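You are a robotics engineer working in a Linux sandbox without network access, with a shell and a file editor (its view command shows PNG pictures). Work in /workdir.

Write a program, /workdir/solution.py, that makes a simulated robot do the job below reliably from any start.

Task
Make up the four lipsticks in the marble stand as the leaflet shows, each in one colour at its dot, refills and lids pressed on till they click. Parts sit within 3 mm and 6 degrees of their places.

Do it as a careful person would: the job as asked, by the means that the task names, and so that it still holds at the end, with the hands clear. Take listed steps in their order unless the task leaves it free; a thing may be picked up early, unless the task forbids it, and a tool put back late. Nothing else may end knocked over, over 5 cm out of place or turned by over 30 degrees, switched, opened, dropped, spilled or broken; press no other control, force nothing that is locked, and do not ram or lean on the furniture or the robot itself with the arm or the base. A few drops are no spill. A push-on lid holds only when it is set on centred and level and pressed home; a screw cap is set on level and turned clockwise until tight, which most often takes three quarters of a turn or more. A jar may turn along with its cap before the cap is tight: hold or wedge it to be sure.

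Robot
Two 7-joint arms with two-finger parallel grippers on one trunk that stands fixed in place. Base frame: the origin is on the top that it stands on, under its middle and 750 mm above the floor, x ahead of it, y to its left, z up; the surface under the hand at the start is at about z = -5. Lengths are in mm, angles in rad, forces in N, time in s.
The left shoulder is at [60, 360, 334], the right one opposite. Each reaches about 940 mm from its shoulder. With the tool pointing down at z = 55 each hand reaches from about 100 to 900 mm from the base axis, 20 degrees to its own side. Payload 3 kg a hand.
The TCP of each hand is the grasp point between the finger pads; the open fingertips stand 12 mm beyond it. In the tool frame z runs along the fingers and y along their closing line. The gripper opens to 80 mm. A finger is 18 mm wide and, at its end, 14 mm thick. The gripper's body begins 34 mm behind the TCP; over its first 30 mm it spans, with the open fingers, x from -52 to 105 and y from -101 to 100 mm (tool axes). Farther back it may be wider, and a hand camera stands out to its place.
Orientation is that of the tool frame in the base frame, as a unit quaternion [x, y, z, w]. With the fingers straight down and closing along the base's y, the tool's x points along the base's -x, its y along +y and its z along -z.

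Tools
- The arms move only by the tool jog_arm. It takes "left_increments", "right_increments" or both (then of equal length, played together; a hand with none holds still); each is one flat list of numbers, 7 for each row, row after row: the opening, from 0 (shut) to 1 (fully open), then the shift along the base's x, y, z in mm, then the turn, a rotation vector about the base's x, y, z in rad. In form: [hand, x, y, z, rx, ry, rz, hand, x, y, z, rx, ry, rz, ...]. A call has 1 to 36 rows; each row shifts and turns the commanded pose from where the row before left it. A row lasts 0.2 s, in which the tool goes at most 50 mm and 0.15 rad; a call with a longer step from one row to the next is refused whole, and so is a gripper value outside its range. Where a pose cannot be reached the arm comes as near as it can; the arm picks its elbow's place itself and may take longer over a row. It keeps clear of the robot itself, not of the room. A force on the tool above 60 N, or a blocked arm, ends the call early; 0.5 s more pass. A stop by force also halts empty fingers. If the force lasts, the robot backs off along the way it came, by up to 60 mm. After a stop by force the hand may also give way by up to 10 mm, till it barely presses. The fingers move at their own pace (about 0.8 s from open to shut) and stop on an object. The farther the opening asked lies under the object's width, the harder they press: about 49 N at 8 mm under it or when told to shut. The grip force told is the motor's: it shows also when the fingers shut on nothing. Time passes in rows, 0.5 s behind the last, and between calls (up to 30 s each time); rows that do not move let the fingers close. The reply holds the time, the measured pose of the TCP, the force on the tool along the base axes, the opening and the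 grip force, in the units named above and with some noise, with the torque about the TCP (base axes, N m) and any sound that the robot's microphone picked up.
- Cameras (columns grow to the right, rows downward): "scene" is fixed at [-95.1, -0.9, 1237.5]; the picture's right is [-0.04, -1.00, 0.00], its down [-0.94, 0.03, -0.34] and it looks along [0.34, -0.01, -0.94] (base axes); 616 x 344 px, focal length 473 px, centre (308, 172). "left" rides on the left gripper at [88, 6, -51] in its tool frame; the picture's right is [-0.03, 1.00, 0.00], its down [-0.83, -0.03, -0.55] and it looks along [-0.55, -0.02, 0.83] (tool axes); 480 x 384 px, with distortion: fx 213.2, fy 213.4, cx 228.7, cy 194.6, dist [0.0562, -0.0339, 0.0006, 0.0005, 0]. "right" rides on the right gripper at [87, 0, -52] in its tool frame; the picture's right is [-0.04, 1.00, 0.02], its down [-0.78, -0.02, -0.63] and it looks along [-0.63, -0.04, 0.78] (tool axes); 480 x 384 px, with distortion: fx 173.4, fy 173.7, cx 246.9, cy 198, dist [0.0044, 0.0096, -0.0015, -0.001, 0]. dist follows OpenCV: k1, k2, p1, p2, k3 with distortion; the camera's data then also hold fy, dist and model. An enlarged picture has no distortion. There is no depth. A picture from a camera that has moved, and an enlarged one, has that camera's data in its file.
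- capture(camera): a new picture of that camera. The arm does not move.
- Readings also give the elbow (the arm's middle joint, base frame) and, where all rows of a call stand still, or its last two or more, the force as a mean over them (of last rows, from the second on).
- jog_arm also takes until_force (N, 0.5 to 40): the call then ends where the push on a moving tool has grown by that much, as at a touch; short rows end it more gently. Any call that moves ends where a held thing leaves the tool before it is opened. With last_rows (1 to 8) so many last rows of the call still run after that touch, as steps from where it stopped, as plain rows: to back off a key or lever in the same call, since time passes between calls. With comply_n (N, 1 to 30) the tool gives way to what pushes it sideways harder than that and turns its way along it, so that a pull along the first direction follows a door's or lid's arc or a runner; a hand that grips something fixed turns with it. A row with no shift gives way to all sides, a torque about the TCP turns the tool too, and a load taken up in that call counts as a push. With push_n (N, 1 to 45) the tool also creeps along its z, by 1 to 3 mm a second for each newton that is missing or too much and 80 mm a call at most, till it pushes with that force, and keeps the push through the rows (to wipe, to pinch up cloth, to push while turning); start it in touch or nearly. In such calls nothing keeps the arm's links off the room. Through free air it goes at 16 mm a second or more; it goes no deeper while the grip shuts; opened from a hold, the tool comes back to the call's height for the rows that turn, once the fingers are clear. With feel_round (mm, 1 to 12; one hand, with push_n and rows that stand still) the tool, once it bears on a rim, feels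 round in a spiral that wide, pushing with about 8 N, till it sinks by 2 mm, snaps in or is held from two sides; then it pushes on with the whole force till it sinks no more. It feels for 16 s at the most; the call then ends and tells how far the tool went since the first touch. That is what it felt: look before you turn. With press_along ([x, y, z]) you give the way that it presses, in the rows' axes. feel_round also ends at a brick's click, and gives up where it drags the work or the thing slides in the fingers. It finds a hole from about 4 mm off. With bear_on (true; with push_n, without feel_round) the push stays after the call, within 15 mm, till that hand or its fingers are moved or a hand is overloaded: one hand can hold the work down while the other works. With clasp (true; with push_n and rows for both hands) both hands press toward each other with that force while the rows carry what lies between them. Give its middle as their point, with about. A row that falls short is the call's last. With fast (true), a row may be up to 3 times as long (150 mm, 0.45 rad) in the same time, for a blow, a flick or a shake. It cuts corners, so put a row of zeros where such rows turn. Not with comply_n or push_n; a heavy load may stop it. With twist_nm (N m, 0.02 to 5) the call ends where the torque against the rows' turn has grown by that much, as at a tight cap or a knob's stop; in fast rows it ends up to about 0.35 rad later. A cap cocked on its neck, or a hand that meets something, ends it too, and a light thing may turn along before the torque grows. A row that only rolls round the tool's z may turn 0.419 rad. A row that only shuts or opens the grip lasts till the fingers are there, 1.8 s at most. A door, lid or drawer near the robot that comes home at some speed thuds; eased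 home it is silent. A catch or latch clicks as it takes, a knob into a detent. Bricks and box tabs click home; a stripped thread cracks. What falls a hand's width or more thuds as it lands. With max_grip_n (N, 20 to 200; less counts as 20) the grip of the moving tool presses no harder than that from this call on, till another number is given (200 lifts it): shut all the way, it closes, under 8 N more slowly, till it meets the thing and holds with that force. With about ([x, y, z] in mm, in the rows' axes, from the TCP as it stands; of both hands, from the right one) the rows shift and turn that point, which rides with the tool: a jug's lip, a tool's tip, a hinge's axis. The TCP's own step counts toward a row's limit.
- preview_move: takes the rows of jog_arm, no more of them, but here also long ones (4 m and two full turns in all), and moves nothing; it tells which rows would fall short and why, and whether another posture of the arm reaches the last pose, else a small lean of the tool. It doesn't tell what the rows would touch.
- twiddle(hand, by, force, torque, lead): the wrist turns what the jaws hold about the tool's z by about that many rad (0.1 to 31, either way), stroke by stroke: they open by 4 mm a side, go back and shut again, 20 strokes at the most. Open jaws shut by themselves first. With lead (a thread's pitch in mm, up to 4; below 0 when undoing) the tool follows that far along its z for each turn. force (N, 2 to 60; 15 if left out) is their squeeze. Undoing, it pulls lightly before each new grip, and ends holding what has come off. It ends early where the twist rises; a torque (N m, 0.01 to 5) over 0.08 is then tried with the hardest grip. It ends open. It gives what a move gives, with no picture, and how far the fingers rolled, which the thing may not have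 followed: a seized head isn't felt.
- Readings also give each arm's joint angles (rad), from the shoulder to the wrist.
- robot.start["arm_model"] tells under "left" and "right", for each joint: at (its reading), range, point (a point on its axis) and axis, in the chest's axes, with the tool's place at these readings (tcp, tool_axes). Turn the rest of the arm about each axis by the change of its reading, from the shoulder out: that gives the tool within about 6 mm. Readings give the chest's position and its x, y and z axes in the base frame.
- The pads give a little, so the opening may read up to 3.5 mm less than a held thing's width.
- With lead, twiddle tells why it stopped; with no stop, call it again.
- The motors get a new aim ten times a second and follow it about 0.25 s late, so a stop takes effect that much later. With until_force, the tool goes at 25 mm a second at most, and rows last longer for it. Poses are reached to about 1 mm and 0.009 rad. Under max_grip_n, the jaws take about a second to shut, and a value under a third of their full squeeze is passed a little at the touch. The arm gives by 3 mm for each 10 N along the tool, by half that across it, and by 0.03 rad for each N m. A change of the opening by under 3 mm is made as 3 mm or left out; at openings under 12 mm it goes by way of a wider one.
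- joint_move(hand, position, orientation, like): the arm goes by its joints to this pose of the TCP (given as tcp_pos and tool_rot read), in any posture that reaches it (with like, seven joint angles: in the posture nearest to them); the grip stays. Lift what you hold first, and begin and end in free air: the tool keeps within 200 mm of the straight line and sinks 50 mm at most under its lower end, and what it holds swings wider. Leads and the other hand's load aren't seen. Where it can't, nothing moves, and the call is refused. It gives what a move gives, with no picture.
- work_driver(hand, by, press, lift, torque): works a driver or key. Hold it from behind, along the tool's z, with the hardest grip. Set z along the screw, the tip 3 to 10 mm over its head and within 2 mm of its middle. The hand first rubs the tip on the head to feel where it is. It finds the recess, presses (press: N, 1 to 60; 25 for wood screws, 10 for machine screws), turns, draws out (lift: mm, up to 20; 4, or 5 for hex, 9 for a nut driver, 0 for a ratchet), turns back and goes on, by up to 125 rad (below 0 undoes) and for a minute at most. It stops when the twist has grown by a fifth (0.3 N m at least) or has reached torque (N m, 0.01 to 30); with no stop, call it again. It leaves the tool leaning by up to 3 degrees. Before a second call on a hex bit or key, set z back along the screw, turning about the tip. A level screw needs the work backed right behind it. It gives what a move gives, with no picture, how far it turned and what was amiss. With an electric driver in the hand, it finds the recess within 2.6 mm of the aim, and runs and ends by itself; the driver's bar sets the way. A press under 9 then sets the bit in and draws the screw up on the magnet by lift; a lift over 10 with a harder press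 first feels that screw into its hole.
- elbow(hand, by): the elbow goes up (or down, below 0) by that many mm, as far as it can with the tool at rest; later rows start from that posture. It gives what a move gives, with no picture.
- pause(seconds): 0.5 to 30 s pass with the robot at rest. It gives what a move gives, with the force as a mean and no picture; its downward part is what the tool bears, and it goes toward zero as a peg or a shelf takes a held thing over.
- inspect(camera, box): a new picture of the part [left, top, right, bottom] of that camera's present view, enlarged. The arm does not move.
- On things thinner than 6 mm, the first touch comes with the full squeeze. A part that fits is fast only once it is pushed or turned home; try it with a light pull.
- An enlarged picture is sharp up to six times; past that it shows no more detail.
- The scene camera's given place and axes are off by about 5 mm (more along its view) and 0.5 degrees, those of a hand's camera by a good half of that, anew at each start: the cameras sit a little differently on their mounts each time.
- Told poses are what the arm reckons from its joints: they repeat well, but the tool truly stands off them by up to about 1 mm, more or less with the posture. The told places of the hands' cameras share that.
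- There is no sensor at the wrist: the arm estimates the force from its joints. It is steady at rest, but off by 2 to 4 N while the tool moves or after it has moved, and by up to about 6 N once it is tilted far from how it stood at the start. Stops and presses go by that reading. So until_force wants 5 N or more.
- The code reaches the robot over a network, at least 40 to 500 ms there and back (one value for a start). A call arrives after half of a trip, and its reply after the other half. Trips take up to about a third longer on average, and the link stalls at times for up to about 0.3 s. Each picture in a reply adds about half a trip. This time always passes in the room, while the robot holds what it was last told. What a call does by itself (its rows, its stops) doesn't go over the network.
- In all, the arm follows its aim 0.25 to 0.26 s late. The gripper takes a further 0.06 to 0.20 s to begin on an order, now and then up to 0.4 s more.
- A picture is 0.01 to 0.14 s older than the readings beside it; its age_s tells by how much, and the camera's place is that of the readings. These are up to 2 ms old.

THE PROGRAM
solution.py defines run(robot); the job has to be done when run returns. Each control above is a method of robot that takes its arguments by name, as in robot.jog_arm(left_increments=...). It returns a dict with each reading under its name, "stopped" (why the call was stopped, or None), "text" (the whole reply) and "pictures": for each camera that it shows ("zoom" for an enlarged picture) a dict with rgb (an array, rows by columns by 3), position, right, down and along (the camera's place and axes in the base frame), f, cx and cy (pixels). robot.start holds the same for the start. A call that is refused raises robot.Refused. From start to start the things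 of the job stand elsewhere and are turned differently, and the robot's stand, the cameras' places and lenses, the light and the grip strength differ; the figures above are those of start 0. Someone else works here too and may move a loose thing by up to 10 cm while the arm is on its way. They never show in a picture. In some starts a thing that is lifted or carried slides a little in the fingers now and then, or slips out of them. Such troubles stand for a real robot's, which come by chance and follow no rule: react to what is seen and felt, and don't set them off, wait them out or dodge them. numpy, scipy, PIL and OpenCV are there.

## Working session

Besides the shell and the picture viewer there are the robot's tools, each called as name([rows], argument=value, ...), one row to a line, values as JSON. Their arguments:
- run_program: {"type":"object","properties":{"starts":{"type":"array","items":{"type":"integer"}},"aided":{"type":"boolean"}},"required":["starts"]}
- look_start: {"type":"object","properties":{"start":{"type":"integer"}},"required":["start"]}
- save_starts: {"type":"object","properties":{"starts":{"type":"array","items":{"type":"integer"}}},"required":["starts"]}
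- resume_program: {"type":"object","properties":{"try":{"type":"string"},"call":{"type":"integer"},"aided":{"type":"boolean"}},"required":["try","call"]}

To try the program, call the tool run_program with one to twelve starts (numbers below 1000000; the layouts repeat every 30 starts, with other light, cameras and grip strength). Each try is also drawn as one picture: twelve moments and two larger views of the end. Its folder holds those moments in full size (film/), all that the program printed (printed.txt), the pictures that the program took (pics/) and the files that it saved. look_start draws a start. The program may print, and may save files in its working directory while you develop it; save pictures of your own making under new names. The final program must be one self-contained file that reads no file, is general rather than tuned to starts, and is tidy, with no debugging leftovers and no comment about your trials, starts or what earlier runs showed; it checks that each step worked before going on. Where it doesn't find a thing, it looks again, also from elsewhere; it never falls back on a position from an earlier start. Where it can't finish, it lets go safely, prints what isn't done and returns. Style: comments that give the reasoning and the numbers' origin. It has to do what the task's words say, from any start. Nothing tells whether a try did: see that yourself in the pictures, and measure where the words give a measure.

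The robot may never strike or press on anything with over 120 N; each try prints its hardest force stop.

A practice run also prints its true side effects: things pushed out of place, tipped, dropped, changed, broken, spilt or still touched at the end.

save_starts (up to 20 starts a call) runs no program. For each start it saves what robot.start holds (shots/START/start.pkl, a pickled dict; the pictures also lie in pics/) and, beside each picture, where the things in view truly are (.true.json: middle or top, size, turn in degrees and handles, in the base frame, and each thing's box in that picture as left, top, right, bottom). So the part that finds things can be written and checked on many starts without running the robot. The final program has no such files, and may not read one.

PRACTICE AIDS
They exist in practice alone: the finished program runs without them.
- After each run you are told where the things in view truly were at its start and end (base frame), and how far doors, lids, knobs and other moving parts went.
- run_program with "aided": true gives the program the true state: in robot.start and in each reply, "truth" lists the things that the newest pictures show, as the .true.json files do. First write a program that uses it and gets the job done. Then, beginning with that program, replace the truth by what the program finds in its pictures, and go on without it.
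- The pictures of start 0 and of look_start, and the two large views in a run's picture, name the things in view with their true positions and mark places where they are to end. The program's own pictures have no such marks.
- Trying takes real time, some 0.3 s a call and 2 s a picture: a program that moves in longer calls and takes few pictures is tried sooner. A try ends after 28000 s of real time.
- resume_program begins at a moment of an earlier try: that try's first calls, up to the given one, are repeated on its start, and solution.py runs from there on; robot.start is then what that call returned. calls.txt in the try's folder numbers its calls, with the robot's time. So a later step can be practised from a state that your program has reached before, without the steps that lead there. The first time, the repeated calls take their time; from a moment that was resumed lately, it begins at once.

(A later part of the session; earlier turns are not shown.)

```bash
cd /workdir/dev && cat src/75_grasps.py
```

```text
# ------------------------------------------------------ ways to hold and place

HOVER = 60.0       # a look is taken from this far before a grip
TIP_GAP = 1.5      # between the fingertips and what a part lies on
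YAWS = np.radians(np.arange(0, 360, 15))
PLAYS = (7.0, 4.5, 3.0, 2.0)
LEANS = np.radians([0, 12, -12, 24, -24])

GENTLE = 20.0      # N; the lightest grip, used wherever a pad may touch a bullet

# The span is what the open fingers have to pass, with one of the plays on either side.
Grip = collections.namedtuple("Grip", "pose span cost squeeze plays", defaults=[200, PLAYS])


def top_grip_height(part):
    """Where the TCP is on a part held from its top: the fingertips stay 5 mm clear of what it goes into."""
    sleeve_foot = (SEATS["lid"] - SEATS["refill"]) * part.scale
    return {"case": part.length - 2, "refill": sleeve_foot + 5 + FINGERTIP, "lid": part.length - 6}[part.kind]


def top_grip(part, roll):
    return part.pose @ downward(UP * top_grip_height(part), roll)


def held_by_top(load):
    """Held so that it can be put in: foot first, with the fingertips well back from the foot."""
    return load.axis[2] < -0.85 and load.pose.local(np.zeros(3))[2] > top_grip_height(load) - (4, 4, 9)[KINDS.index(load.kind)]


def is_before(arm, grip):
    return arm.pose.near(backed(grip, HOVER), 20, 0.2)


def fingers_fit(pose, opening, solids):
    """A quick test, before the whole hand is tried."""
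    return all(solid.distance(pose.world(finger_points(round(opening)))).min() > 0.8 for solid in solids)


def hidden_share(arm, pose, points, screens):
    eye = (pose @ arm.camera.mount).p
    return np.any([screen.hides(eye, points) for screen in screens if screen.distance(points).min() < 100]
                  + [np.zeros(len(points), bool)], axis=0).mean()


def standing_grips(part):
    upright = part.axis[2] > 0
    place = part.pose.world(UP * (top_grip_height(part) if upright else 1.0))
    for yaw, lean in itertools.product(YAWS, LEANS):
        axes = frame(-part.axis if upright else part.axis, heading(yaw)) @ turn([0, lean, 0])
        yield Grip(Pose(place + 6 * abs(lean) * UP, axes), 2 * part.radius, 6 * abs(lean))


def lowered(part, place, axes, span):
    """The pose with the place between the pads and the fingertips off what the part lies on, if there is one.

    With it comes a cost for a shallow grip: the pads' rounded tips may squeeze a part out.
    """
    lowest = (finger_points(round(span + 10)) @ axes[2]).min() + place[2]
    depth = max((part.middle[2] - part.radius + TIP_GAP - lowest) / -axes[2, 2], 0)
    if depth < FINGERTIP - 3:
        yield Pose(place - depth * axes[:, 2], axes), 4 * ramp(FINGERTIP - depth, 6.5, 3)


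def crosswise_grips(part):
    """Across a lying part's foot, or, if need be askew, across its middle."""
    down = frame(part.axis, -UP)[:, 0]
    # At the foot, the pads leave a refill's sleeve and 25 mm of the others free for the second hand.
    free_from = (SEATS["lid"] - SEATS["refill"]) * part.scale if part.kind == "refill" else part.length - 25
    twists = [(roll, 0) for roll in (0, 7, -7, 13, -13)] + [(0, skew) for skew in (15, -15, 30, -30, 42, -42)]
    for side, lean, (roll, skew) in itertools.product((-1, 1), LEANS, np.radians(twists)):
        axes = turn(part.axis * roll + down * skew) @ frame(down, side * part.axis) @ turn([0, lean, 0])
        at_foot = min(free_from - PAD_HALF - 2.5 - 8 * abs(lean), 8.0)
        for height in [0.48 * part.length] + ([] if skew else [at_foot]):
            span = 2 * (part.radius_at(height + 4) + PAD_HALF * np.sin(abs(skew))) / np.cos(skew)
            cost = 4 * abs(lean) + 10 * abs(roll) + 6 * abs(skew) + 0.3 * (side > 0) + 3 * (height != at_foot)
            for pose, shallow in lowered(part, part.pose.world(UP * height), axes, span):
                yield Grip(pose, span, cost + shallow, GENTLE if skew else 200)


def lengthwise_grips(part):
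    """Where no finger fits beside a lying part, it is taken by its ends."""
    down = frame(part.axis, -UP)[:, 0]
    for skew, aside in itertools.product(np.radians(np.arange(-20, 21, 4)), np.arange(-6, 6.1, 1.5)):
        along = turn(down * skew) @ part.axis
        across = np.cross(along, down)
        middle = part.middle + aside * across
        # How far each pad reaches onto its end of the part.
        overlap = min(PAD_HALF + 0.6 * part.radius_at(z) - abs((part.pose.world(z * UP) - middle) @ across)
                      for z in (0, part.length))
        span = np.ptp(part.surface() @ along)
        for side, lean in itertools.product((-1, 1), LEANS if overlap > 2.5 else ()):
            cost = 10 + 4 * (abs(lean) + abs(skew) + ramp(overlap, 8, 2) ** 2)
            for pose, shallow in lowered(part, middle, frame(down, side * across) @ turn([0, lean, 0]), span):
                yield Grip(pose, span, cost + shallow, GENTLE, PLAYS[:2])


class Planner:
    """Chooses grips, handovers and places."""

    def __init__(self, mover):
        self.mover, self.room = mover, mover.room
        self.spurned = []   # poses at which something went wrong; others are preferred from then on

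    def failures(self, pose):
        return sum(pose.near(bad, 15, 0.6) for bad in self.spurned)

    def grudge(self, pose):
        return 2.5 * self.failures(pose)

    def view(self, place, heights, arms=None, yaws=YAWS):
        """A pose from which a hand's camera sees the place in the middle of its picture."""
        options = []
        for arm, (rank, height), yaw in itertools.product(arms or self.mover.arms, enumerate(heights), yaws):
            lens = arm.camera.mount.p
            # 30 degrees off the vertical, the parts show their sides and their gold does not glare.
            back = (height - lens[2]) * np.tan(np.radians(30)) - lens[0]
            options.append(Option(arm, [downward(place + height * UP - back * heading(yaw), yaw)], 0.7 * rank,
                                  plays=(arm.opening / 2,)))
        return self.mover.choose(options)

    def grasp(self, part):
        """Poses: for the look, the grip, and lifted."""
        screens, sequels = self.room.blocks() + self.room.parts([part.key]), {}
        neighbours = [solid for solid in screens if solid.distance(part.middle) < 70]

        def sequel(arm, grip):
            load = as_load(part, grip.pose)
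            name = (arm, round(grip.span), *np.round(load.axis, 1), round(load.pose.local(np.zeros(3))[2] / 3))
            if name not in sequels:
                if held_by_top(load):
                    insertion = self.insertion(arm, load)
                    sequels[name] = min(0.5 * insertion.cost, 5) if insertion else 6
                else:
                    sequels[name] = 0 if self.handover_rolls(arm, load, grip.span) else 4
            return sequels[name] + 4 * hidden_share(arm, backed(grip.pose, HOVER), part.surface()[18::3], screens)

        best = None
        for family in [standing_grips] if abs(part.axis[2]) > 0.75 else [crosswise_grips, lengthwise_grips]:
            if not best or best.cost > 14:
                best = self.mover.choose([
                    Option(arm, [backed(grip.pose, HOVER), *(grip.pose.shifted(lift * UP) for lift in (0, 20, 75))],
                           grip.cost + self.grudge(grip.pose) - is_before(arm, grip.pose), grip.span, grip.plays,
                           functools.partial(sequel, arm, grip), grip)
                    for grip in family(part)
                    if fingers_fit(grip.pose, grip.span + 2 * grip.plays[-1], neighbours) and self.failures(grip.pose) < 2
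                    for arm in self.mover.arms],
                    [part.key], best.cost if best else np.inf) or best
        return best

    def nudge(self, part):
        """Poses from above, behind a hemmed-in lying part, and on to where the shut fingers have pushed it."""
        solids, surface, options = self.mover.fixtures() + self.room.parts([part.key]), part.surface(), []
        level = part.middle + (FINGERTIP + TIP_GAP - part.radius) * UP

        def gap(shift):
            return min(solid.distance(surface + shift).min() for solid in solids)

        for yaw, length in itertools.product(np.radians(np.arange(0, 360, 5)), (25, 50, 85, 120)):
            way = heading(yaw)
            if min(gap(step * way) for step in np.arange(length, 0, -12)) < min(gap(0), 2) - 1.5:
                continue
            for aside, quarter in itertools.product((0, 3, -3, 6, -6), range(4)):
                depth = (surface - part.middle) @ way
                start = downward(level + (depth.min() - (PAD_HALF, 15.5)[quarter % 2] - 4) * way + aside * np.cross(UP, way),
                                 yaw + quarter * np.pi / 2)
                poses = [backed(start, HOVER), *(start.shifted(step * way) for step in np.linspace(0, length + 4, 5))]
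                if all(fingers_fit(pose, 3, solids) for pose in poses[1::2]):
                    cost = 8 * ramp(gap(length * way), 30, -2) + length / 100 + 0.2 * abs(aside) + self.grudge(start)
                    options += [Option(arm, poses, cost - is_before(arm, start), plays=(1.5,)) for arm in self.mover.arms]
        return self.mover.choose(options, [part.key]) if abs(part.axis[2]) < 0.3 else None

    def handover_rolls(self, giver, load, width):
        """The other hand's grips on the top of the load, in the giver's frame, that leave room between the hands."""
        grips = [top_grip(load.at(Pose(load.pose.p, frame(load.axis, [0, 1, 0]))), roll) for roll in YAWS[::2]]
        poses = [backed(grip, back) for grip in grips for back in (0, HOVER / 2, HOVER)]
        places, axes = [pose.p for pose in poses], [pose.R for pose in poses]
        gaps = least([Hand(self.mover.partner(giver), places, axes, 2 * (load.radius + play)).gap_to(
            Hand(giver, np.zeros(3), np.eye(3), width + 2 * play)) for play in (0, PLAYS[0])], len(grips))
        return [grip for grip, gap in zip(grips, gaps) if gap > 3.5] if abs(load.axis[1]) < 0.15 else []

    def handover(self, giver):
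        """Postures for the giver and, a little before its grip, the taker; or None."""
        taker, load = self.mover.partner(giver), giver.load
        grips = self.handover_rolls(giver, load, giver.opening)
        side = np.sign(taker.kinematics.shoulder[1])
        # The tool is to point down as far as the part's direction lets it; a coaxial one may roll freely.
        in_hand = [Pose(load.middle, frame(load.axis, down))
                   for down in ([UP] if abs(load.axis[2]) < 0.97 else ROUND[::9])]

        def strain(arm, pose):
            return arm.kinematics.strain(arm.kinematics.postures(pose)).min(initial=20)

        meetings = []
        # Low is preferred: a part that slips then does not roll far.
        for hold, x, y, z, yaw, rise in itertools.product(in_hand, (300, 380, 460), (-70, 70), (150, 220, 320),
                                                          (-0.5, 0, 0.5), (0.0, 0.45, 0.8)):
            toward = np.cos(rise) * heading(side * np.pi / 2 + yaw) + np.sin(rise) * UP
            pose = Pose([x, y, self.room.table + z], frame(toward, -UP)) @ hold.inverse()
            cost = strain(giver, pose) + z / 150 + np.linalg.norm(pose.p - giver.pose.p) / 1000
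            if cost < 7:
                # With the fingers crossed, the taker's camera sees a slide best and its pads undo a swing.
                meetings += [(cost + strain(taker, backed(pose @ grip, HOVER / 2)) - abs(grip.R[1, 0]), pose, pose @ grip)
                             for grip in grips]
        for cost, give, take in sorted(meetings, key=lambda meeting: meeting[0])[:400]:
            paths = {giver: [give, backed(give, 40)], taker: [backed(take, HOVER), take]}
            hands = [Hand(arm, [pose.p for pose in path], [pose.R for pose in path], 40) for arm, path in paths.items()]
            if any(min(self.mover.room_gap(hand).min(), hand.lowest().min() - self.room.table - TRAVEL_FLOOR) < 20
                   for hand in hands):
                continue
            giving = self.mover.reach(giver, paths[giver], giver.opening, self.mover.parked(taker), 5)[0]
            taking = None if giving is None else self.mover.reach(taker, paths[taker], 40, giving, 5)[0]
            if taking is not None:
                return giving, taking
        return None

    def mouth(self, part):
        """How far over its seat a part's foot is when it first meets the hole, the case or the bullet."""
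        kind = KINDS.index(part.kind)
        below = self.room.stand.seat(KINDS[kind - 1], part.colour)
        top = below.pose.p[2] + below.length if kind else self.room.stand.pose.p[2]
        return top - self.room.stand.seat(*part.key).pose.p[2]

    def insertion(self, arm, load):
        """Poses: for the look from over the seat, half way, and home."""
        seat, others = self.room.stand.seat(*load.key), self.room.parts([load.key])
        tallest = max([self.room.table + TRAVEL_FLOOR + 5] + [part.pose.p[2] + part.length for part in self.room.seated_parts()])
        # From 22 mm up, the part does not hide the mouth from the camera.
        lift = max(self.mouth(load) + 22, tallest + 10 - seat.pose.p[2])
        marks = seat.pose.world(self.mouth(load) * UP / 2 + 15 * ROUND[::6])
        screens = [part for part in others if part.colour != load.colour]
        options = []
        for yaw in YAWS:
            home = setting_down(load, seat.pose.p, UP, downward(seat.pose.p, yaw).R)
            above = home.shifted(lift * UP)
            options.append(Option(arm, [above, home.shifted(20 * UP), home],
                                  2 * hidden_share(arm, above, marks, screens) + self.grudge(home), 2 * load.radius, (5.0, 3.0)))
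        return self.mover.choose(options, but=[load.key])

    def free_place(self, arm):
        """Poses over and at a place on the table with room all round the held part."""
        load, room = arm.load, self.room
        spots = np.array(list(itertools.product(range(180, 520, 20), range(-320, 321, 20), [room.table + 10])))
        free = np.min([solid.distance(spots) for solid in self.mover.fixtures() + room.parts()], axis=0)
        free = np.minimum(free, room.leaflet.box.distance(spots) - 45)
        costs = 6 * ramp(free, 75, 35) + np.linalg.norm(spots - arm.pose.p, axis=1) / 300 + 2 * ramp(spots[:, 0], 300, 150)
        options = []
        for k, yaw in itertools.product([k for k in np.argsort(costs)[:60:3] if free[k] > 35], YAWS[::2]):
            axes = downward(spots[k], yaw).R
            axis = axes @ load.axis
            axis = np.sign(axis[2]) * UP if abs(axis[2]) > 0.75 else unit(axis * [1, 1, 0])
            middle = [*spots[k, :2], room.table + (load.length / 2 if axis[2] else load.radius)]
            pose = setting_down(load, middle - axis * load.length / 2, axis, axes)
            pose = pose.shifted(UP * max(room.table + 1.5 - Hand(arm, pose.p, pose.R, arm.opening + 12).lowest()[0], 0))
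            options.append(Option(arm, [pose.shifted(75 * UP), pose], costs[k], arm.opening, (6.0,)))
        return self.mover.choose(options)


def setting_down(load, foot, axis, axes):
    """The tool pose, turned as little as may be from the axes, that gives a held part that foot and axis."""
    axes = swing(axes @ load.axis, axis) @ axes
    return Pose(foot - axes @ load.pose.p, axes)
```

```bash
cd /workdir/dev && cat src/90_job.py
```

```text
# ------------------------------------------------------------------- the job

HARDEST_PRESS = 50.0   # N; a click takes up to 42, and the robot stops by itself at 60
MOST_SETBACKS = 9      # for one part


class Job:
    def __init__(self, robot):
        self.link, self.room = Link(robot), Room()
        self.arms = [Arm(self.link, hand) for hand in HANDS]
        self.mover = Mover(self.arms, self.room)
        self.planner = Planner(self.mover)
        self.eyes = Eyes(self.link, self.planner)
        self.setbacks = collections.Counter()
        self.stale = False   # whether the whole table wants a new look

    def approach(self, key, plan):
        """Bring a hand before a loose part, and plan anew after a close look at it."""
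        for looks in range(4):
            option = plan(self.room.loose[key])
            if not option:
                raise Blocked(f"there is no room for a hand at the {self.room.loose[key]}")
            option.arm.let_go(max(option.opening, 26))   # so that the fingers do not hide the part
            if looks and is_before(option.arm, option.poses[1]):
                break
            self.mover.go(option)
            if looks < 3:
                self.planner.spurned.append(option.poses[1])
                self.eyes.look_closely(option.arm, key)
                self.planner.spurned.pop()
        option.arm.let_go(option.opening)
        option.arm.line(backed(option.poses[1], 42))
        return option

    def nudge(self, key):
        """Push a part, slowly and with no more than a touch, to where there is more room round it."""
        option = self.approach(key, self.planner.nudge)
        part, arm, (_, start, *_, end) = self.room.loose[key], option.arm, option.poses
        self.planner.spurned.append(start)
        if arm.feel_to(start, 5.0) < 3:
            arm.feel_to(end, 3.0)
            self.room.loose[key] = part.at(part.pose.shifted((arm.pose.p - start.p) * [1, 1, 0]))
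        arm.line(backed(arm.pose, HOVER), 10.0)

    def pick(self, key):
        option = self.approach(key, self.planner.grasp)
        part, arm, (hover, grip, clear, lifted) = self.room.loose[key], option.arm, option.poses
        if arm.feel_to(grip, 5.0) < 3:
            arm.close_on(part, option.grip.span, option.grip.squeeze)
        if not arm.load:
            self.planner.spurned.append(grip)
            arm.let_go(option.opening)
            arm.line(hover)
            raise Setback(f"the {arm.hand} hand did not get hold of the {part}")
        del self.room.loose[key]
        for goal, step in ((clear, 5.0), (lifted, 15.0)):
            arm.line(goal, step)
        arm.check_hold()

    def put_down(self, arm):
        """Set the held part on a free piece of the table, from where it can be taken in a better grip."""
        option = self.planner.free_place(arm)
        if not option:
            raise Setback(f"there is no free place for the {arm.load}")
        above, down = option.poses
        self.mover.go(option)
        arm.line(down.shifted(20 * UP))
        arm.feel_to(down.shifted(-4 * UP), 2.5)
        self.room.loose[arm.load.key] = arm.held
        arm.let_go(option.opening)
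        arm.line(above)

    def hand_over(self, giver):
        """A part that was taken by its foot goes to the other hand, which takes it by its top."""
        taker = self.mover.partner(giver)
        postures = self.planner.handover(giver)
        if not postures:
            return self.put_down(giver)
        width = 2 * giver.load.radius
        self.mover.park(taker)
        taker.let_go(width + 2 * PLAYS[0])
        for arm, posture in zip((giver, taker), postures):
            self.mover.travel(arm, posture)
            giver.check_hold()
        hover = taker.pose
        self.eyes.see_load(giver, taker.camera.look_at(ball(giver.held.middle, 42)))
        part = giver.held
        grip = Pose(part.pose.world(UP * top_grip_height(part)), frame(-part.axis, hover.R[:, 0]))
        gap = Hand(taker, grip.p, grip.R, taker.opening).gap_to(Hand(giver, giver.pose.p, giver.pose.R, giver.opening))[0]
        if gap < 2 or not hover.near(backed(grip, HOVER), 25, 0.25):
            raise Setback(f"the {part} has shifted in the {giver.hand} hand")
        taker.line(backed(grip, 42))
        if taker.feel_to(grip, 5.0) < 3:
            taker.close_on(part, width)
        if not taker.load:
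            taker.let_go(width + 2 * PLAYS[0])
            taker.line(backed(grip, HOVER))
            raise Setback(f"the {taker.hand} hand did not get hold of the {part}")
        giver.let_go(width + 2 * PLAYS[1])
        giver.line(backed(giver.pose, 40))
        taker.check_hold()

    def press(self, arm, heard, unloaded):
        """Push down, 2 mm and so about 5 N more each time, until it clicks; then take the push off."""
        def clicked():
            return any("snap" in sound or "click" in sound for sound in self.link.sounds[heard:])

        for _ in range(14):
            if clicked() or arm.force[2] - unloaded > HARDEST_PRESS - 3:
                break
            arm.jog(-2 * UP, np.zeros(3), 2, rest=2)
        if arm.aim.p[2] < arm.pose.p[2]:
            arm.jog((arm.pose.p[2] - arm.aim.p[2]) * UP, np.zeros(3), 3)
        return clicked()

    def insert(self, arm):
        part, option = arm.load, self.planner.insertion(arm, arm.load)
        if not option:
            return self.put_down(arm)
        above, _, planned = option.poses
        self.mover.go(option)
        self.planner.spurned.append(planned)
        foot = self.eyes.see_seat(arm)
        home = setting_down(arm.load, foot, UP, planned.R)
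        if not (held_by_top(arm.load) and home.near(planned, 5, 0.06)):
            self.planner.spurned.pop()
            raise Setback(f"the {part} has shifted in the {arm.hand} hand")
        mouth = self.planner.mouth(part)
        arm.line(home.shifted((mouth + 10) * UP))
        arm.line(home.shifted((mouth + 3) * UP), 4.0, rest=2)
        arm.check_hold()
        heard, unloaded = len(self.link.sounds), arm.force[2]
        arm.feel_to(home.shifted(-4 * UP), 2.5)
        # Holes, cases and sleeves are all over 14 mm deep; the clicks lie in the last few.
        gone_in = arm.pose.p[2] - home.p[2] < (3 if part.kind == "case" else 9)
        if not gone_in or (part.kind != "case" and not self.press(arm, heard, unloaded)):
            arm.line(Pose([*arm.pose.p[:2], above.p[2]], arm.pose.R), 8.0)
            raise Setback(f"the {part} did not " + ("click" if gone_in else "go in"))
        arm.let_go(option.opening)
        self.planner.spurned.pop()
        self.room.seated.add(part.key)
        arm.line(arm.pose.shifted(HOVER * UP), 12.0)
        if not self.eyes.sits_home(arm, part.key):
            self.room.seated.remove(part.key)
            raise Setback(f"the {part} does not sit in its place")

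    def next_part(self, keys):
        """Lying parts next to the stand go first, before tall ones in it are in the hand's way."""
        def rank(key):
            part = self.room.loose[key]
            option = self.planner.grasp(part)
            return (not option, self.setbacks[key] // 3, bool(option) and option.grip.squeeze < 200,
                    abs(part.axis[2]) > 0.75, self.room.stand.box.distance(part.middle))
        return min(keys, key=rank)

    def bring_home(self, key):
        """From wherever the part is: take it, turn it over or shift it as needed, and put it in."""
        for _ in range(8):
            holder = next((arm for arm in self.arms if arm.load), None)
            if not holder:
                try:
                    self.pick(key)
                except Blocked:
                    self.make_room(key)
            elif holder.load.key != key or self.setbacks[key] % 4 == 3:
                self.setbacks[key] += holder.load.key == key   # a grip that keeps failing is given up once
                self.put_down(holder)
            elif held_by_top(holder.load):
                self.insert(holder)
            else:
                self.hand_over(holder)
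            if key in self.room.seated:
                return
        raise Setback("no grip leads on")

    def make_room(self, key):
        part = self.room.loose[key]
        neighbours = [other for other in self.room.loose.values()
                      if other is not part and other.distance(part.surface()).min() < 30 and self.planner.grasp(other)]
        if neighbours:
            self.pick(min(neighbours, key=lambda other: other.distance(part.middle)).key)
        else:
            self.nudge(key)

    def find_all(self):
        """Every part has to be known, if only so that no hand runs into it."""
        wanted = {key for key in self.eyes.missing() if self.setbacks[key] < MOST_SETBACKS}
        if self.stale:
            self.eyes.survey()
            self.stale = False
        self.eyes.search(wanted)
        for key in wanted & self.eyes.missing():
            self.setbacks[key] += MOST_SETBACKS // 3
            self.stale = True

    def recover(self, setback):
        """Note what the hands still hold, and lift them clear."""
        print(f"Setback: {setback}.")
        for arm in self.arms:
            if arm.load and arm.opening < THINNEST:
                arm.let_go(FULL_OPENING / 2)
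            if arm.pose.p[2] < self.room.table + 110:
                arm.line(Pose([*arm.pose.p[:2], self.room.table + 120], arm.pose.R))
        if isinstance(setback, Blocked):   # with nothing else left, what failed before gets another chance
            self.planner.spurned.clear()
        self.stale |= isinstance(setback, (Lost, Blocked)) or bool(self.eyes.missing())

    def do_step(self, kind):
        """One step of the leaflet: all four parts of a kind."""
        earlier = KINDS[:KINDS.index(kind)]
        while True:
            keys = [(kind, colour) for colour in range(4)
                    if (kind, colour) not in self.room.seated and self.setbacks[kind, colour] < MOST_SETBACKS
                    and all((below, colour) in self.room.seated for below in earlier)]
            if not keys:
                return
            key = next((arm.load.key for arm in self.arms if arm.load and arm.load.key in keys), None)
            try:
                if self.stale or not key:
                    self.find_all()
                if key or set(keys) & set(self.room.loose):
                    key = key or self.next_part([k for k in keys if k in self.room.loose])
                    self.bring_home(key)
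            except Setback as setback:
                self.setbacks[key or keys[0]] += 1
                self.recover(setback)

    def prepare(self):
        for _ in range(3):
            try:
                for arm in self.arms:
                    arm.line(Pose([*arm.pose.p[:2], 400], arm.pose.R), 40.0)
                self.eyes.get_to_know()
                return True
            except Setback as setback:
                print(f"Setback: {setback}.")
        return False

    def finish(self):
        """Leave nothing in the hands, take them clear, and tell what is not done."""
        for arm in self.arms:
            try:
                if arm.load:
                    self.put_down(arm)
                self.mover.park(arm)
            except Setback as setback:
                self.recover(setback)
        undone = [f"{COLOURS[colour]} {kind}" for kind in KINDS for colour in range(4) if (kind, colour) not in self.room.seated]
        print("Not in place: " + ", ".join(undone) + "." if undone else "All four lipsticks are made up.")


def run(robot):
    job = Job(robot)
    if job.prepare():
        for kind in KINDS:
            job.do_step(kind)
    job.finish()
```

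```bash
cd /workdir/dev && cat src/80_eyes.py src/50_fitting.py
```

```text
# ------------------------------------------------------------------- looking

WORK_AREA = np.array([(-60.0, -600.0), (720.0, 600.0)])   # all of the table that the arms can work on
TABLE_TINT = (0.97, 1.0, 1.04)                            # the grey table, next to the marble's white
TIP_REACH = FINGERTIP + 0.4                               # the TCP over a surface when a touch stops it


def spread(low, high, z, step):
    return np.array(list(itertools.product(np.arange(low[0], high[0], step), np.arange(low[1], high[1], step), [z])))


def marble(stand):
    return stand.pose.world(spread((-100, -28), (100, 28), 0, 4) * stand.scale)


class Eyes:
    """Keeps the room's model true to what the cameras see."""

    def __init__(self, link, planner):
        self.planner, self.mover, self.room = planner, planner.mover, planner.room
        self.scene = Camera(link, "scene")

    def overview(self, camera):
        return camera.tiles(spread(*WORK_AREA, self.room.table, 40), 0.85)

    def top_view(self, pictures, middle=None, radius=0.0):
        if middle is None:
            return TopView(pictures, *WORK_AREA, self.room.table + 10, 0.8)
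        return TopView(pictures, middle[:2] - radius, middle[:2] + radius, self.room.table + 10, 0.6 if radius < 150 else 0.8)

    def go_and_see(self, place, heights, arms=None, yaws=YAWS):
        """Bring a hand's camera over a place. Returns that arm, or None if none gets there."""
        option = self.planner.view(place, heights, arms, yaws)
        if option:
            self.mover.go(option)
        return option and option.arm

    def note_blocks(self, view):
        room = self.room
        room.stand = room.stand or find_stand(view, room)
        room.leaflet = room.leaflet or find_leaflet(view, room)
        if room.stand and room.leaflet:
            room.rack = find_rack(view, room) or room.rack

    def note_stand(self, seen):
        """It may have been moved, but not up or down."""
        self.room.stand = seen.at(Pose([*seen.pose.p[:2], self.room.stand.pose.p[2]], frame(UP, seen.pose.R[:, 0])))

    def note_parts(self, view):
        """Parts that are wholly in the view replace what was known of them and of their places."""
        noted = []
        for key, (part, _) in find_parts(view, self.room).items():
            columns, rows = np.int32(np.clip(view.project(part.surface()), 0, view.size - 1)).T
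            if np.mean(view.valid[rows, columns] & view.shows(part.surface())) > 0.9 and key not in self.room.seated:
                self.room.loose = {other.key: other for other in self.room.loose.values() if part.distance(other.middle) > 4}
                self.room.loose[key] = part
                noted.append(key)
        return noted

    def get_to_know(self):
        """Find everything, and measure the cameras, the set's scale and the table's height."""
        room, middle = self.room, spread((150, -300), (450, 300), self.room.table, 10)
        room.stand = room.leaflet = room.rack = None
        self.mover.park(*self.mover.arms)
        tiles = self.overview(self.scene)
        self.scene.balance(tiles, middle, TABLE_TINT)
        view = self.top_view(tiles)
        self.note_blocks(view)
        for arm in self.mover.arms:
            if not (room.stand and room.leaflet and room.rack) and self.go_and_see(np.array([400.0, 0, 0]), [400], [arm], [0]):
                pictures = self.overview(arm.camera)
                arm.camera.balance(pictures, middle, TABLE_TINT)
                self.note_blocks(self.top_view(pictures))
        if not (room.stand and room.leaflet):
            raise Setback("the stand or the leaflet is not to be seen")
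        self.note_parts(view)
        self.calibrate_hands()

        self.mover.park(*self.mover.arms)
        picture = self.scene.look_at(ball(room.stand.middle, 160))
        seen = find_stand(self.top_view([picture], room.stand.middle, 200), room)
        if seen:
            self.scene.balance(tiles + [picture], marble(seen))
            self.scene.correction = scene_correction(picture.pose, seen, room.stand)
            for tile in tiles:
                tile.pose = tile.pose @ self.scene.correction
            view = self.top_view(tiles)
            room.leaflet, room.loose = find_leaflet(view, room) or room.leaflet, {}
            self.note_blocks(view)
            self.note_parts(view)

    def calibrate_hands(self):
        """Each hand looks at the stand from high up, then from lower down and turned either way."""
        room, views = self.room, []
        for arm in self.mover.arms:
            facing = np.arctan2(*(room.stand.middle - arm.kinematics.shoulder)[1::-1])
            for heights, turns in (((230, 190), (0, -0.4, 0.4)), ((115, 160), (1.3, 1.0, 1.6)), ((115, 160), (-1.3, -1.0, -1.6))):
                if self.go_and_see(room.stand.middle, heights, [arm], facing + np.array(turns)):
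                    picture, seen = self.sight_stand(arm)
                    views.append((arm.hand, picture, seen))
                    room.stand = seen
        corrections, stand, worst = calibrate(views, room.stand, self.touch_stand(self.mover.arms[-1]))
        if worst > 2.5 or len(views) < 5:
            raise Setback("the hands' views of the stand do not agree")
        room.stand, room.table = stand, stand.pose.p[2] - Stand.SIZE[2] * stand.scale
        for arm in self.mover.arms:
            arm.camera.correction = corrections[arm.hand]

    def sight_stand(self, arm):
        for radius in (130, 300):
            middle = self.room.stand.middle
            picture = arm.camera.look_at(middle + (self.room.stand.box.edges() - middle) * radius / 115,
                                         middle + (radius - 80) * ROUND)
            if not self.room.seated:
                arm.camera.balance([picture], marble(self.room.stand))
            seen = find_stand(self.top_view([picture], middle, radius + 15), self.room)
            if seen:
                return picture, fit(seen, picture, (5, 5, 5, 0.005, 0.005, 0.03), 2.0, self.room.seated_parts())[0]
        raise Lost("the stand is not where it was")

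    def touch_stand(self, arm):
        """The height of the stand's top, by a light touch of the shut fingers between its dots."""
        spot = self.room.stand.pose.world([0, -8, TIP_REACH])
        option = self.mover.choose([Option(arm, [downward(spot + lift * UP, yaw) for lift in (70, 8)], plays=(5.0,))
                                    for yaw in YAWS])
        if not option:
            raise Setback("there is no room to touch the stand")
        arm.set_opening(0)
        self.mover.go(option)
        arm.line(Pose(spot + 20 * UP, option.poses[0].R))
        left = arm.feel_to(Pose(spot - 18 * UP, option.poses[0].R), 2.0)
        top = arm.pose.p[2] - TIP_REACH
        arm.line(option.poses[0])
        arm.set_opening(FULL_OPENING / 2)
        if left < 1.5:
            raise Setback("the fingers did not meet the stand")
        return top

    def survey(self):
        """With the arms out of the way, all things anew from the scene camera."""
        self.mover.park(*self.mover.arms)
        view = self.top_view(self.overview(self.scene))
        seen = find_stand(view, self.room)
        if seen and not seen.pose.near(self.room.stand.pose, 8, 0.02):
            self.note_stand(seen)
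        self.note_blocks(view)
        self.note_parts(view)

    def missing(self):
        there = self.room.seated | set(self.room.loose) | {arm.load.key for arm in self.mover.arms if arm.load}
        return set(itertools.product(KINDS, range(4))) - there

    def look_round(self, place):
        place = np.array([*place[:2], self.room.table])
        # From a side picked by chance, so that a second look does not meet the same glare.
        arm = (self.go_and_see(place, (210, 280), yaws=self.mover.chance.choice(YAWS, 4, replace=False))
               or self.go_and_see(place, (210, 280)))
        if arm:
            self.note_parts(self.top_view(arm.camera.tiles(place + 150 * ROUND, 1.0), place, 210))

    def search(self, wanted):
        """The hands look over the table, first under the scene camera, to which a case there is only a glare."""
        spots = [(170, 120), (170, -120), (400, 0), (400, 250), (400, -250), (260, 420), (260, -400),
                 (20, 150), (20, -150), (580, 400), (580, -330)]
        for spot in sorted(spots, key=lambda spot: np.linalg.norm(spot - self.scene.pose.p[:2] - [150, 0])):
            if wanted & self.missing():
                self.look_round(spot)

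    def look_closely(self, arm, key):
        """The part before the hand, to a fraction of a millimetre, and its neighbours."""
        room, expected = self.room, self.room.loose[key]
        picture = arm.camera.look_at(ball(expected.middle, 55))
        if room.rack and room.rack.box.distance(expected.middle) < 45:
            rack, support = fit(room.rack, picture, (2, 2, 0, 0, 0, 0.01), 4.0, room.parts() + [room.stand.box])
            room.rack = rack if support > 0.5 else room.rack
        if room.leaflet.box.distance(expected.middle) < 45:
            leaflet, support = fit(room.leaflet, picture, (0, 2, 0, 0, 0, 0.005), 4.0, room.parts() + room.blocks()[:-1],
                                   room.leaflet.pose.R)
            room.leaflet = leaflet if support > 0.6 else room.leaflet
        del room.loose[key]
        known = key in self.note_parts(self.top_view([picture], expected.middle, 110))
        if known or all(other.distance(expected.middle) > 4 for other in room.loose.values()):
            part, support = fit(room.loose.get(key, expected), picture, (3, 3, 0.4, 0.02, 0.02, 0.1), 2.0 if known else 5.0,
                                room.blocks() + room.parts([key]))
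            if support > (0.3 if known else 0.6):
                room.loose[key] = part
                return
        room.loose.pop(key, None)
        self.look_round(expected.middle)
        raise Setback(f"the {expected} is not where it was")

    def see_load(self, holder, picture):
        """How the part really sits in the fingers; it may have slid or swung between the pads."""
        expected, axes = holder.held, holder.pose.R
        screens = [box.carried(holder.pose) for box in holder.blinds()]
        best, best_support = fit(expected, picture, (0.7, 0.7, 1.0, 0.01, 0.02, 0.01), 2.0, screens, axes)
        # One picture tells distance poorly, so a slide has to explain it clearly better than none.
        to_beat = best_support + 0.12
        slides = [Pose(slide, np.eye(3)) for slide in (np.zeros(3), *(7 * ROUND[::6, [0, 2, 1]]))]
        swings = [Pose(np.zeros(3), turn([0, way * angle, 0])) for angle in np.arange(0.2, 1.5, 0.2) for way in (-1, 1)]
        for change in slides + swings:
            if best_support > 0.85:
                break
            part, support = fit(expected.at(holder.pose @ change @ holder.load.pose), picture,
                                (5, 1.5, 5, 0.02, 0.2, 0.02), 4.0, screens, axes)
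            if support > max(best_support, to_beat):
                best, best_support = part, support
        if best_support < 0.45:
            raise Setback(f"the {expected} is not to be made out in the {holder.hand} hand")
        holder.load = best.at(holder.pose.inverse() @ best.pose)

    def see_stand(self, arm, picture, screens):
        stand, support = fit(self.room.stand, picture, (4, 4, 1, 0.002, 0.002, 0.03), 5.0, screens)
        if support < 0.5:
            self.note_stand(self.sight_stand(arm)[1])
            raise Setback("the stand has been moved")
        self.note_stand(stand)
        return stand

    def see_seat(self, arm):
        """Where the held part's foot has to go. Part and seat are in one picture, so the camera's errors cancel."""
        room, (kind, colour) = self.room, arm.load.key
        hole = room.stand.seat("case", colour).middle
        picture = arm.camera.look_at(ball(hole, 48), ball(arm.held.middle, arm.load.length / 2 + 8))
        self.see_load(arm, picture)
        stand = self.see_stand(arm, picture, room.parts() + [arm.held])
        foot = stand.seat(kind, colour).pose.p
        if kind == "case":
            return foot
        # The case has nearly a millimetre of play in its hole.
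        expected = stand.seat(KINDS[KINDS.index(kind) - 1], colour)
        below, support = fit(expected, picture, (1, 1, 0, 0, 0, 0), 3.0, [stand.box, arm.held] + room.parts([expected.key]))
        if support < 0.3:
            raise Setback(f"the {expected} is not to be seen in its place")
        return foot + below.pose.p - expected.pose.p

    def sits_home(self, arm, key):
        room = self.room
        seat = room.stand.seat(*key)
        picture = arm.camera.look_at(ball(room.stand.seat("case", key[1]).middle, 48), ball(seat.middle, 36))
        stand = self.see_stand(arm, picture, room.parts() + [seat])
        seat = stand.seat(*key)
        part, support = fit(seat, picture, (1, 1, 5, 0.02, 0.02, 0), 4.0, [stand.box] + room.parts([key]))
        return support > 0.4 and part.pose.near(seat.pose, 2.5, 0.08)


# ---------------------------------------------------- fitting things to edges


def likeness(rgb, level, palest=0.14):
    """How much each pixel is like each look (last axis), from 0 to 1. level is the table's brightness."""
    hsv = cv2.cvtColor(np.float32(rgb).reshape(-1, 1, 3), cv2.COLOR_RGB2HSV).reshape(rgb.shape)
    hue, saturation, value = (hsv[..., 0] - 180) % 360 + 180, hsv[..., 1], hsv[..., 2]
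    coloured = ramp(saturation, palest, 0.32) * ramp(saturation * value, 7, 20)
    # Balanced on the marble, the hues run purple 265, pink 328, red 353, orange 380 and
    # gold 402. Pink is paler than red and gold paler than orange, so those borders slant.
    borders = [245, 295, 352 - 16 * saturation, 368, 380 + 14 * saturation, 432]
    past = [ramp(hue - border, -3, 3) for border in borders]
    purple, pink, red, orange, gold = (coloured * (a - b) for a, b in zip(past, past[1:]))
    black = ramp(value / level, 0.62, 0.3) * (1 - coloured)
    return np.stack([red, orange, pink, purple, gold, black, 0 * black], axis=-1)


class Edges:
    """Where a picture shows a thing's edges, searched up to reach mm from where they are expected."""

    def __init__(self, picture, thing, reach, screens=()):
        points, normals, looks = thing.outline(picture)
        places = thing.pose.world(points)
        keep = (looks[:, 0] != looks[:, 1]) & picture.shows(places, 4)
        for screen in screens:
            keep &= ~screen.hides(picture.pose.p, places, 1.0)
        self.picture, self.points, self.normals = picture, points[keep], normals[keep]
        self.mm = picture.pixel_size(thing.middle)
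        self.pixels, self.weights = picture.project(places[keep]), np.zeros(keep.sum())
        if keep.any():
            self.search(looks[keep], reach / self.mm)

    def search(self, looks, reach):
        step = max(1.0, reach / 14)
        offsets = np.arange(-int(reach / step) - 6, int(reach / step) + 7) * step
        lines = self.pixels[:, None] + offsets[:, None] * self.normals[:, None]
        beside = self.normals[:, None, ::-1] * [-1, 1]
        rgb = np.mean([self.picture.sample(lines + k * beside) for k in (-1.2, 0, 1.2)], axis=0)
        like = likeness(rgb, self.picture.level, palest=0.03)
        # Black has to stand out against shadows too, so here it counts by the ratio of brightness.
        like[..., BLACK] = -np.log(rgb.max(axis=-1) + 8)
        rows = np.arange(len(lines))
        change = ndimage.gaussian_filter1d(like[rows, :, looks[:, 1]] - like[rows, :, looks[:, 0]], 1.6, order=1) * 5
        best = 4 + np.argmax((np.minimum(change, 1.2) * (1 - 0.4 * np.abs(offsets) / offsets[-1]))[:, 4:-4], axis=1)
        # The looks tell which edge it is; the steepest change of colour next to it tells where exactly.
        steep = np.linalg.norm(ndimage.gaussian_filter1d(rgb, 0.8, axis=1, order=1), axis=-1)
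        peak = best - 2 + np.argmax(steep[rows[:, None], best[:, None] + np.arange(-2, 3)], axis=1)
        before, at, after = (steep[rows, peak + k] for k in (-1, 0, 1))
        fraction = np.clip((after - before) / np.maximum(2 * (2 * at - before - after), 1e-6), -0.5, 0.5)
        self.pixels = self.pixels + (offsets[peak] + fraction * step)[:, None] * self.normals
        self.weights = ramp(change[rows, best], 0.15, 0.5)

    def misses(self, pose):
        """How far, in mm, the edges of the thing at that pose lie from those found."""
        return dot(self.picture.project(pose.world(self.points)) - self.pixels, self.normals) * self.mm

    def support(self, pose):
        """The share of the expected edges that are there."""
        hits = (np.abs(self.misses(pose)) < max(0.6, self.mm)) & (self.weights > 0.3)
        return hits.sum() / max(len(hits), 30)


def fit(thing, picture, slack, reach=4.0, screens=(), axes=np.eye(3)):
    """Move a thing onto its edges. Returns it and the share of its edges that were found.

    slack tells how far it may be off along (mm) and about (rad) the given axes; 0 holds it.
    """
    def moved(x):
        spin = turn(axes @ (x[3:] * slack[3:]))
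        place = thing.middle + spin @ (thing.pose.p - thing.middle) + axes @ (x[:3] * slack[:3])
        return Pose(place, spin @ thing.pose.R)

    x = np.zeros(6)
    for narrowed in (reach, reach * 0.6, reach * 0.3, 1.0, 0.8):
        edges = Edges(picture, thing.at(moved(x)), max(narrowed, 0.8), screens)
        for tolerance in np.geomspace(narrowed, max(narrowed / 5, edges.mm / 2), 5):
            misses = edges.misses(moved(x))
            slopes = np.column_stack([edges.misses(moved(x + 0.01 * d)) - misses for d in np.eye(6)]) / 0.01
            # Neighbouring edge points share their errors, so each counts as good to 1 mm only.
            trust = edges.weights / (1 + (misses / tolerance) ** 2) ** 2
            x -= np.linalg.solve(slopes.T * trust @ slopes + np.eye(6), slopes.T @ (trust * misses) + x)
    return thing.at(moved(x)), edges.support(moved(x))


def calibrate(views, stand, top):
    """Corrections for the hand cameras, the stand at its true scale, and the worst miss in mm.

    views holds (hand, picture, the stand as fitted in it), taken with the hands at several
    heights and turns; top is the height of the stand's top, as touched.
    """
    def unpack(x):
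        corrections = {hand: Pose(v[:3], turn(v[3:])) for hand, v in zip(HANDS, x[4:].reshape(2, 6))}
        pose = Pose([*(stand.pose.p[:2] + x[:2]), top], turn(UP * x[2]) @ stand.pose.R)
        return corrections, Stand(pose, stand.scale + x[3], stand.colours)

    def misses(x):
        corrections, true = unpack(x)
        # A hand camera is told to about 3 mm and 0.3 degrees, and the arm is true to about 0.5 mm.
        rows = [(x[4:].reshape(4, 3) / [[3.0], [0.005], [3.0], [0.005]]).ravel()]
        for hand, picture, seen in views:
            holes = Stand.HOLES[picture.shows(seen.pose.world(Stand.HOLES * seen.scale), 40)]
            before_lens = picture.pose.local(seen.pose.world(holes * seen.scale)) * true.scale / seen.scale
            places = (picture.pose @ corrections[hand]).world(before_lens)
            rows.append((places - true.pose.world(holes * true.scale)).ravel() / 0.5)
        return np.concatenate(rows)

    result = least_squares(misses, np.zeros(16), loss="soft_l1", f_scale=2.0, x_scale="jac")
    return *unpack(result.x), 0.5 * np.abs(result.fun[12:]).max(initial=0)


def scene_correction(told, seen, stand):
    """The correction of the scene camera's pose that puts the stand it saw where the stand is."""
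    marks = np.vstack([Stand.HOLES, Stand.DOTS])
    rays = unit(told.local(seen.pose.world(marks * seen.scale)))

    def misses(x):
        before_lens = (told @ Pose(x[:3], turn(x[3:]))).local(stand.pose.world(marks * stand.scale))
        # It is told to about 5 mm, more along its view, and 0.5 degrees.
        return np.concatenate([np.cross(before_lens, rays).ravel() / 0.3, x / [5, 5, 10, 0.009, 0.009, 0.009]])

    x = least_squares(misses, np.zeros(6), x_scale="jac").x
    return Pose(x[:3], turn(x[3:]))
```

```bash
cd /workdir/dev && cat dbgplan.py mock.py dbg.py build.sh sum.py lg.sh ed.py; ls; ls ../runs | tail -12
```

```text
from show import *
from mock import rig,put
import time
def room_of(run,i=-1):
    f='/workdir/dev/room_%s_%d.pkl'%(run,i)
    if not os.path.exists(f): pickle.dump(looks(run)[i].room,open(f,'wb'))
    r=pickle.load(open(f,'rb')); r.leaflet=r.leaflet.at(r.leaflet.pose); return r
def desc(o): return 'none' if not o else '%s cost %.1f w %.1f o %.1f z %s x %s'%(o.arm.hand,o.cost,o.width,o.opening,o.poses[0].R[:,2],o.poses[0].R[:,0])
def reasons(m,part,grips):
    C=collections.Counter(); best=[]
    for g in grips:
        for arm in m.arms:
            poses=[backed(g.pose,HOVER),*(g.pose.shifted(l*UP) for l in (0,20,75))]
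            gap=m.room_gap(Hand(arm,[p.p for p in poses],[p.R for p in poses],g.span+9),[part.key])
            if gap.min()<1: C[arm.hand,'room',int(gap.argmin())]+=1; continue
            Q=[arm.kinematics.postures(p) for p in poses]
            if not all(map(len,Q)): C[arm.hand,'ik']+=1; continue
            st=max(arm.kinematics.strain(q).min() for q in Q)
            rg=min(m.robot_gap(arm,q[::3],g.span+9,None,m.parked(m.partner(arm))).max() for q in Q)
            C[arm.hand,'robot' if rg<2 else 'ok?']+=1; best.append((round(rg,1),round(st,1),round(gap.min(),1),arm.hand,g.pose.R[:,2].round(2).tolist(),g.pose.R[:,0].round(2).tolist()))
    print(dict(C)); [print('  ',*b) for b in sorted(best)[::-1][:5]]
if __name__=='__main__':
  for run,key in (('023_start27',('case',3)),('023_start10',('lid',2))):
    room=room_of(run); link,arms,m,pl=rig(int(run.split('start')[1]),room); part=room.loose[key]; print(run,part,part.middle,part.axis)
    reasons(m,part,list((standing_grips if abs(part.axis[2])>.7 else crosswise_grips)(part)))
from why import *
class FakeLink:
    def __init__(s,n): s.start=pickle.load(open(f'/workdir/shots/{n%30}/start.pkl','rb')); s.readings=dict(s.start); s.sounds=[]; s.n=0
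    def call(s,c,**k):
        if c=='capture': return s.start
        if c=='joint_move':
            h=k['hand']; s.n+=1; s.readings.update({h+'_tcp_pos':k['position'],h+'_tool_rot':k['orientation'],h+'_joint angles':k['like']})
        return dict(stopped=None,text='')
def rig(n,room):
    link=FakeLink(n); arms=[Arm(link,h) for h in HANDS]; m=Mover(arms,room)
    for a in arms: a.take_posture(m.parked(a))
    return link,arms,m,Planner(m)
def put(arm,pose):
    Q=arm.kinematics.postures(pose); arm.take_posture(Q[np.argmin(np.linalg.norm(Q-arm.joints,axis=1))])
if __name__=='__main__':
  import time
  V=os.environ.get('V')
  for n in [int(a) for a in sys.argv[1:]] or STARTS:
    room=pickle.load(open('rooms.pkl','rb'))[n]; room.leaflet=room.leaflet.at(room.leaflet.pose)
    link,arms,m,pl=rig(n,room); job=object.__new__(Job); job.room=room; job.planner=pl; job.setbacks=collections.Counter(); out=[]; t0=time.time()
    for kind in KINDS:
        while (keys:=[k for k in room.loose if k[0]==kind]):
            key=job.next_part(keys); part=room.loose[key]; o=pl.grasp(part)
            if not o:
                g=pl.nudge(part); out.append(f'NOGRASP {part} nudge {g and g.poses[-1].p-g.poses[1].p}')
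                if g and len(out)<18: room.loose[key]=part.at(part.pose.shifted(g.poses[-1].p-g.poses[1].p))
                else: del room.loose[key]
                continue
            a=o.arm; link.readings[a.hand+'_opening']=o.opening; m.go(o); del room.loose[key]
            a.load=as_load(part,o.poses[1]); a.load_width=link.readings[a.hand+'_opening']=o.grip.span; put(a,o.poses[-1]); s=f'{kind[0]}{key[1]}{a.hand[0].upper()}{o.cost:.1f}'+('E' if o.grip.squeeze<200 else '')
            if not held_by_top(a.load):
                h=pl.handover(a)
                if not h:
                    f=pl.free_place(a); m.go(f); room.loose[key]=a.load.at(f.poses[1]@a.load.pose); a.load=None; out.append(s+'>down'); 
                    if len(out)>20: break
                    continue
                b=m.partner(a); link.readings[b.hand+'_opening']=36; m.travel(a,h[0]); m.travel(b,h[1]); put(b,backed(b.pose,-HOVER)); b.load=a.held.at(b.pose.inverse()@a.held.pose); a.load=None; s+='h%d'%a.pose.p[2]; put(a,backed(a.pose,40)); a=b
            i=pl.insertion(a,a.load); m.go(i); a.load=None; room.seated.add(key); put(a,i.poses[2].shifted(60*UP)); out.append(s+'/%.1f'%i.cost); V and print(out[-1],link.n,'%.0fs'%(time.time()-t0),flush=True)
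        room.seated|={(kind,c) for c in range(4)}
    print(n,*out,'moves',link.n,'%.0fs'%(time.time()-t0))


# ---- development logging (not part of the final program)
import pickle, time, traceback
_LOG = open('log.txt', 'w', buffering=1); _PICS = []; _J = {}; _N = [0]
np.set_printoptions(precision=1, suppress=True, linewidth=200)
def _log(*a): print(*a, file=_LOG)
_call = Link.call
def _c(self, control, **k):
    _N[0] += 1
    try: r = _call(self, control, **k)
    except Setback as e: _log('   #%d REFUSED' % _N[0], e); raise
    h = k.get('hand') or next((x[:-11] for x in k if x.endswith('_increments')), None)
    if h:
        extra = [l[:150] for l in r['text'].splitlines() if l.startswith('heard') or 'reach' in l or 'short' in l]
        dq = ' dq %.2f' % np.abs(np.array(r[h + '_joint angles']) - k['like']).max() if 'like' in k else ''
        _log('   #%d %.0fs %s %s' % (_N[0], r['clock'], control[:3], h[0]), np.array(r[h + '_tcp_pos']), 'F', np.array(r[h + '_force']), 'o', r[h + '_opening'], dq, (r['stopped'] or '')[:70], *extra)
    return r
Link.call = _c
_take = Camera.take
def _t(self, *a, **k):
    p = _take(self, *a, **k); p.fits = []; p.number = len(_PICS); p.cam = self.name; p.call = _N[0]
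    room = _J['job'].room; p.room = pickle.dumps(_plain(room)); _PICS.append(p); return p
Camera.take = _t
def _plain(o):
    if isinstance(o, (Pose, Box, Part, Stand, Rack, Leaflet, Room, Picture)):
        return {'__c': type(o).__name__, **{k: _plain(np.uint8(np.clip(v, 0, 255)) if k == 'rgb' else v) for k, v in vars(o).items()}}
    if isinstance(o, (list, tuple)): return type(o)(_plain(v) for v in o)
    if isinstance(o, dict): return {k: _plain(v) for k, v in o.items()}
    return o
_fit = fit
def fit(thing, picture, slack, reach=4.0, screens=(), axes=np.eye(3)):
    r = _fit(thing, picture, slack, reach, screens, axes)
    if hasattr(picture, 'fits'):
        picture.fits.append((r[0], list(screens), thing))
        _log('  fit pic%d' % picture.number, thing if isinstance(thing, Part) else type(thing).__name__, 'sup %.2f' % r[1], 'd', (r[0].middle - thing.middle) @ axes, 'rot', np.degrees(turn_between(thing.pose.R, r[0].pose.R)) @ axes)
    return r
def _wrap(cls, name):
    f = getattr(cls, name)
    def g(self, *a, **k):
        t = time.process_time(); show = lambda v: v.hand if isinstance(v, Arm) else str(v)[:60] if isinstance(v, (Part, tuple, Setback, np.ndarray, set)) else ''
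        if cls is not Planner: _log(name.upper() if cls is Job else ' ' + name, *map(show, a))
        r = f(self, *a, **k)
        if cls is Planner: _log('  plan', name, *map(show, a), '->', 'none' if r is None else '%s cost %.1f w %.1f o %.1f z %s x %s' % (r.arm.hand, r.cost, r.width, r.opening, r.poses[0].R[:, 2], r.poses[0].R[:, 0]) if isinstance(r, Option) else 'ok', '%.1fs' % (time.process_time() - t))
        if name == 'note_parts': _log('    ', '; '.join('%s %s %s' % (p, p.middle.round().astype(int), p.axis) for p in map(self.room.loose.get, r) if p))
        return r
    setattr(cls, name, g)
for _n in 'nudge pick put_down hand_over insert recover make_room press'.split(): _wrap(Job, _n)
for _n in 'note_parts survey look_round look_closely see_seat sits_home touch_stand'.split(): _wrap(Eyes, _n)
for _n in 'nudge grasp handover free_place view'.split(): _wrap(Planner, _n)
_init = Job.__init__
def _i(self, robot): _J['job'] = self; _init(self, robot)
Job.__init__ = _i
_run = run
def run(robot):
    try: _run(robot)
    except Exception: _log(traceback.format_exc()); raise
    finally: pickle.dump(_plain(_PICS), open('looks.pkl', 'wb'))
#!/bin/sh
cd /workdir && cat dev/src/*.py > dev/lib.py && cat dev/lib.py $@ > solution.py && python3 -c "import ast;ast.parse(open('solution.py').read())"
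import sys,glob,re
for f in sorted(sum([glob.glob('/workdir/runs/%s*/log.txt'%a) for a in sys.argv[1:]],[])):
    L=open(f).read().splitlines(); print('==',f.split('/')[-2],len(L))
    for i,l in enumerate(L):
        m=re.search(r'dq ([\d.]+)',l); F=re.search(r'F \[([^\]]*)\]',l)
        if re.match('NUDGE|RECOVER|PUT_DOWN|MAKE_ROOM|Traceback| survey| look_round',l) or 'REFUSED' in l or (m and float(m[1])>.25) or ('heard' in l and 'snap' not in l) or ('stopped' in l and 'changed by as' not in l) or 'reach' in l or 'short' in l or (F and max(abs(float(v)) for v in F[1].split()[:2])>14): print(i+1,l[:190])
#!/bin/sh
# lg.sh run from to
sed -n "$2,$3p" /workdir/runs/$1/log.txt | grep -v -E ' joi .*dq 0.[01]. *$' | grep -v 'plan grasp' | sed 's/stopped in row/STOP/;s/([a-z]* hand): the force on the tool changed by as mu[ch]*//;s/  */ /g' | cut -c1-${4:-150}
import glob
def sub(n,a,b):
    f=glob.glob('/workdir/dev/src/%s*.py'%n)[0]; s=open(f).read(); assert s.count(a)==1,(f,a,s.count(a)); open(f,'w').write(s.replace(a,b))
a.png
b.png
base0.py
build.sh
cache_014_start0.pkl
cache_015_start1.pkl
cache_015_start2.pkl
cache_015_start3.pkl
cache_016_start5.pkl
cache_017_start14.pkl
cache_017_start4.pkl
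cache_017_start7.pkl
cache_017_start8.pkl
cache_023_start10.pkl
cache_023_start18.pkl
cache_023_start22.pkl
cache_023_start27.pkl
cache_023_start6.pkl
cache_023_start9.pkl
data.py
dbg.py
dbgplan.py
e1.py
e2.py
e3.py
e4.py
e5.py
e6.py
e7.py
ed.py
lg.sh
lib.py
m1.py
m2.py
m3.py
mkrooms.py
mock.py
mont.py
p1.py
p2.py
reg.py
room_023_start10_-1.pkl
room_023_start27_-1.pkl
rooms.pkl
scenes0.png
scenes1.png
scenes2.png
scenes3.png
scenes4.png
show.py
slides.py
src
sum.py
t1.py
t10.py
t11.py
t12.py
t13.py
t14.py
t15.py
t16.py
t17.py
t18.py
t19.py
t2.py
t20.py
t21.py
t3.py
t4.py
t5.py
t6.py
t7.py
t8.py
t9.py
wedge.py
why.py
017_start8
018_start18
019_start18
020_start0
021_start0
022_start0
023_start10
023_start18
023_start22
023_start27
023_start6
023_start9
```

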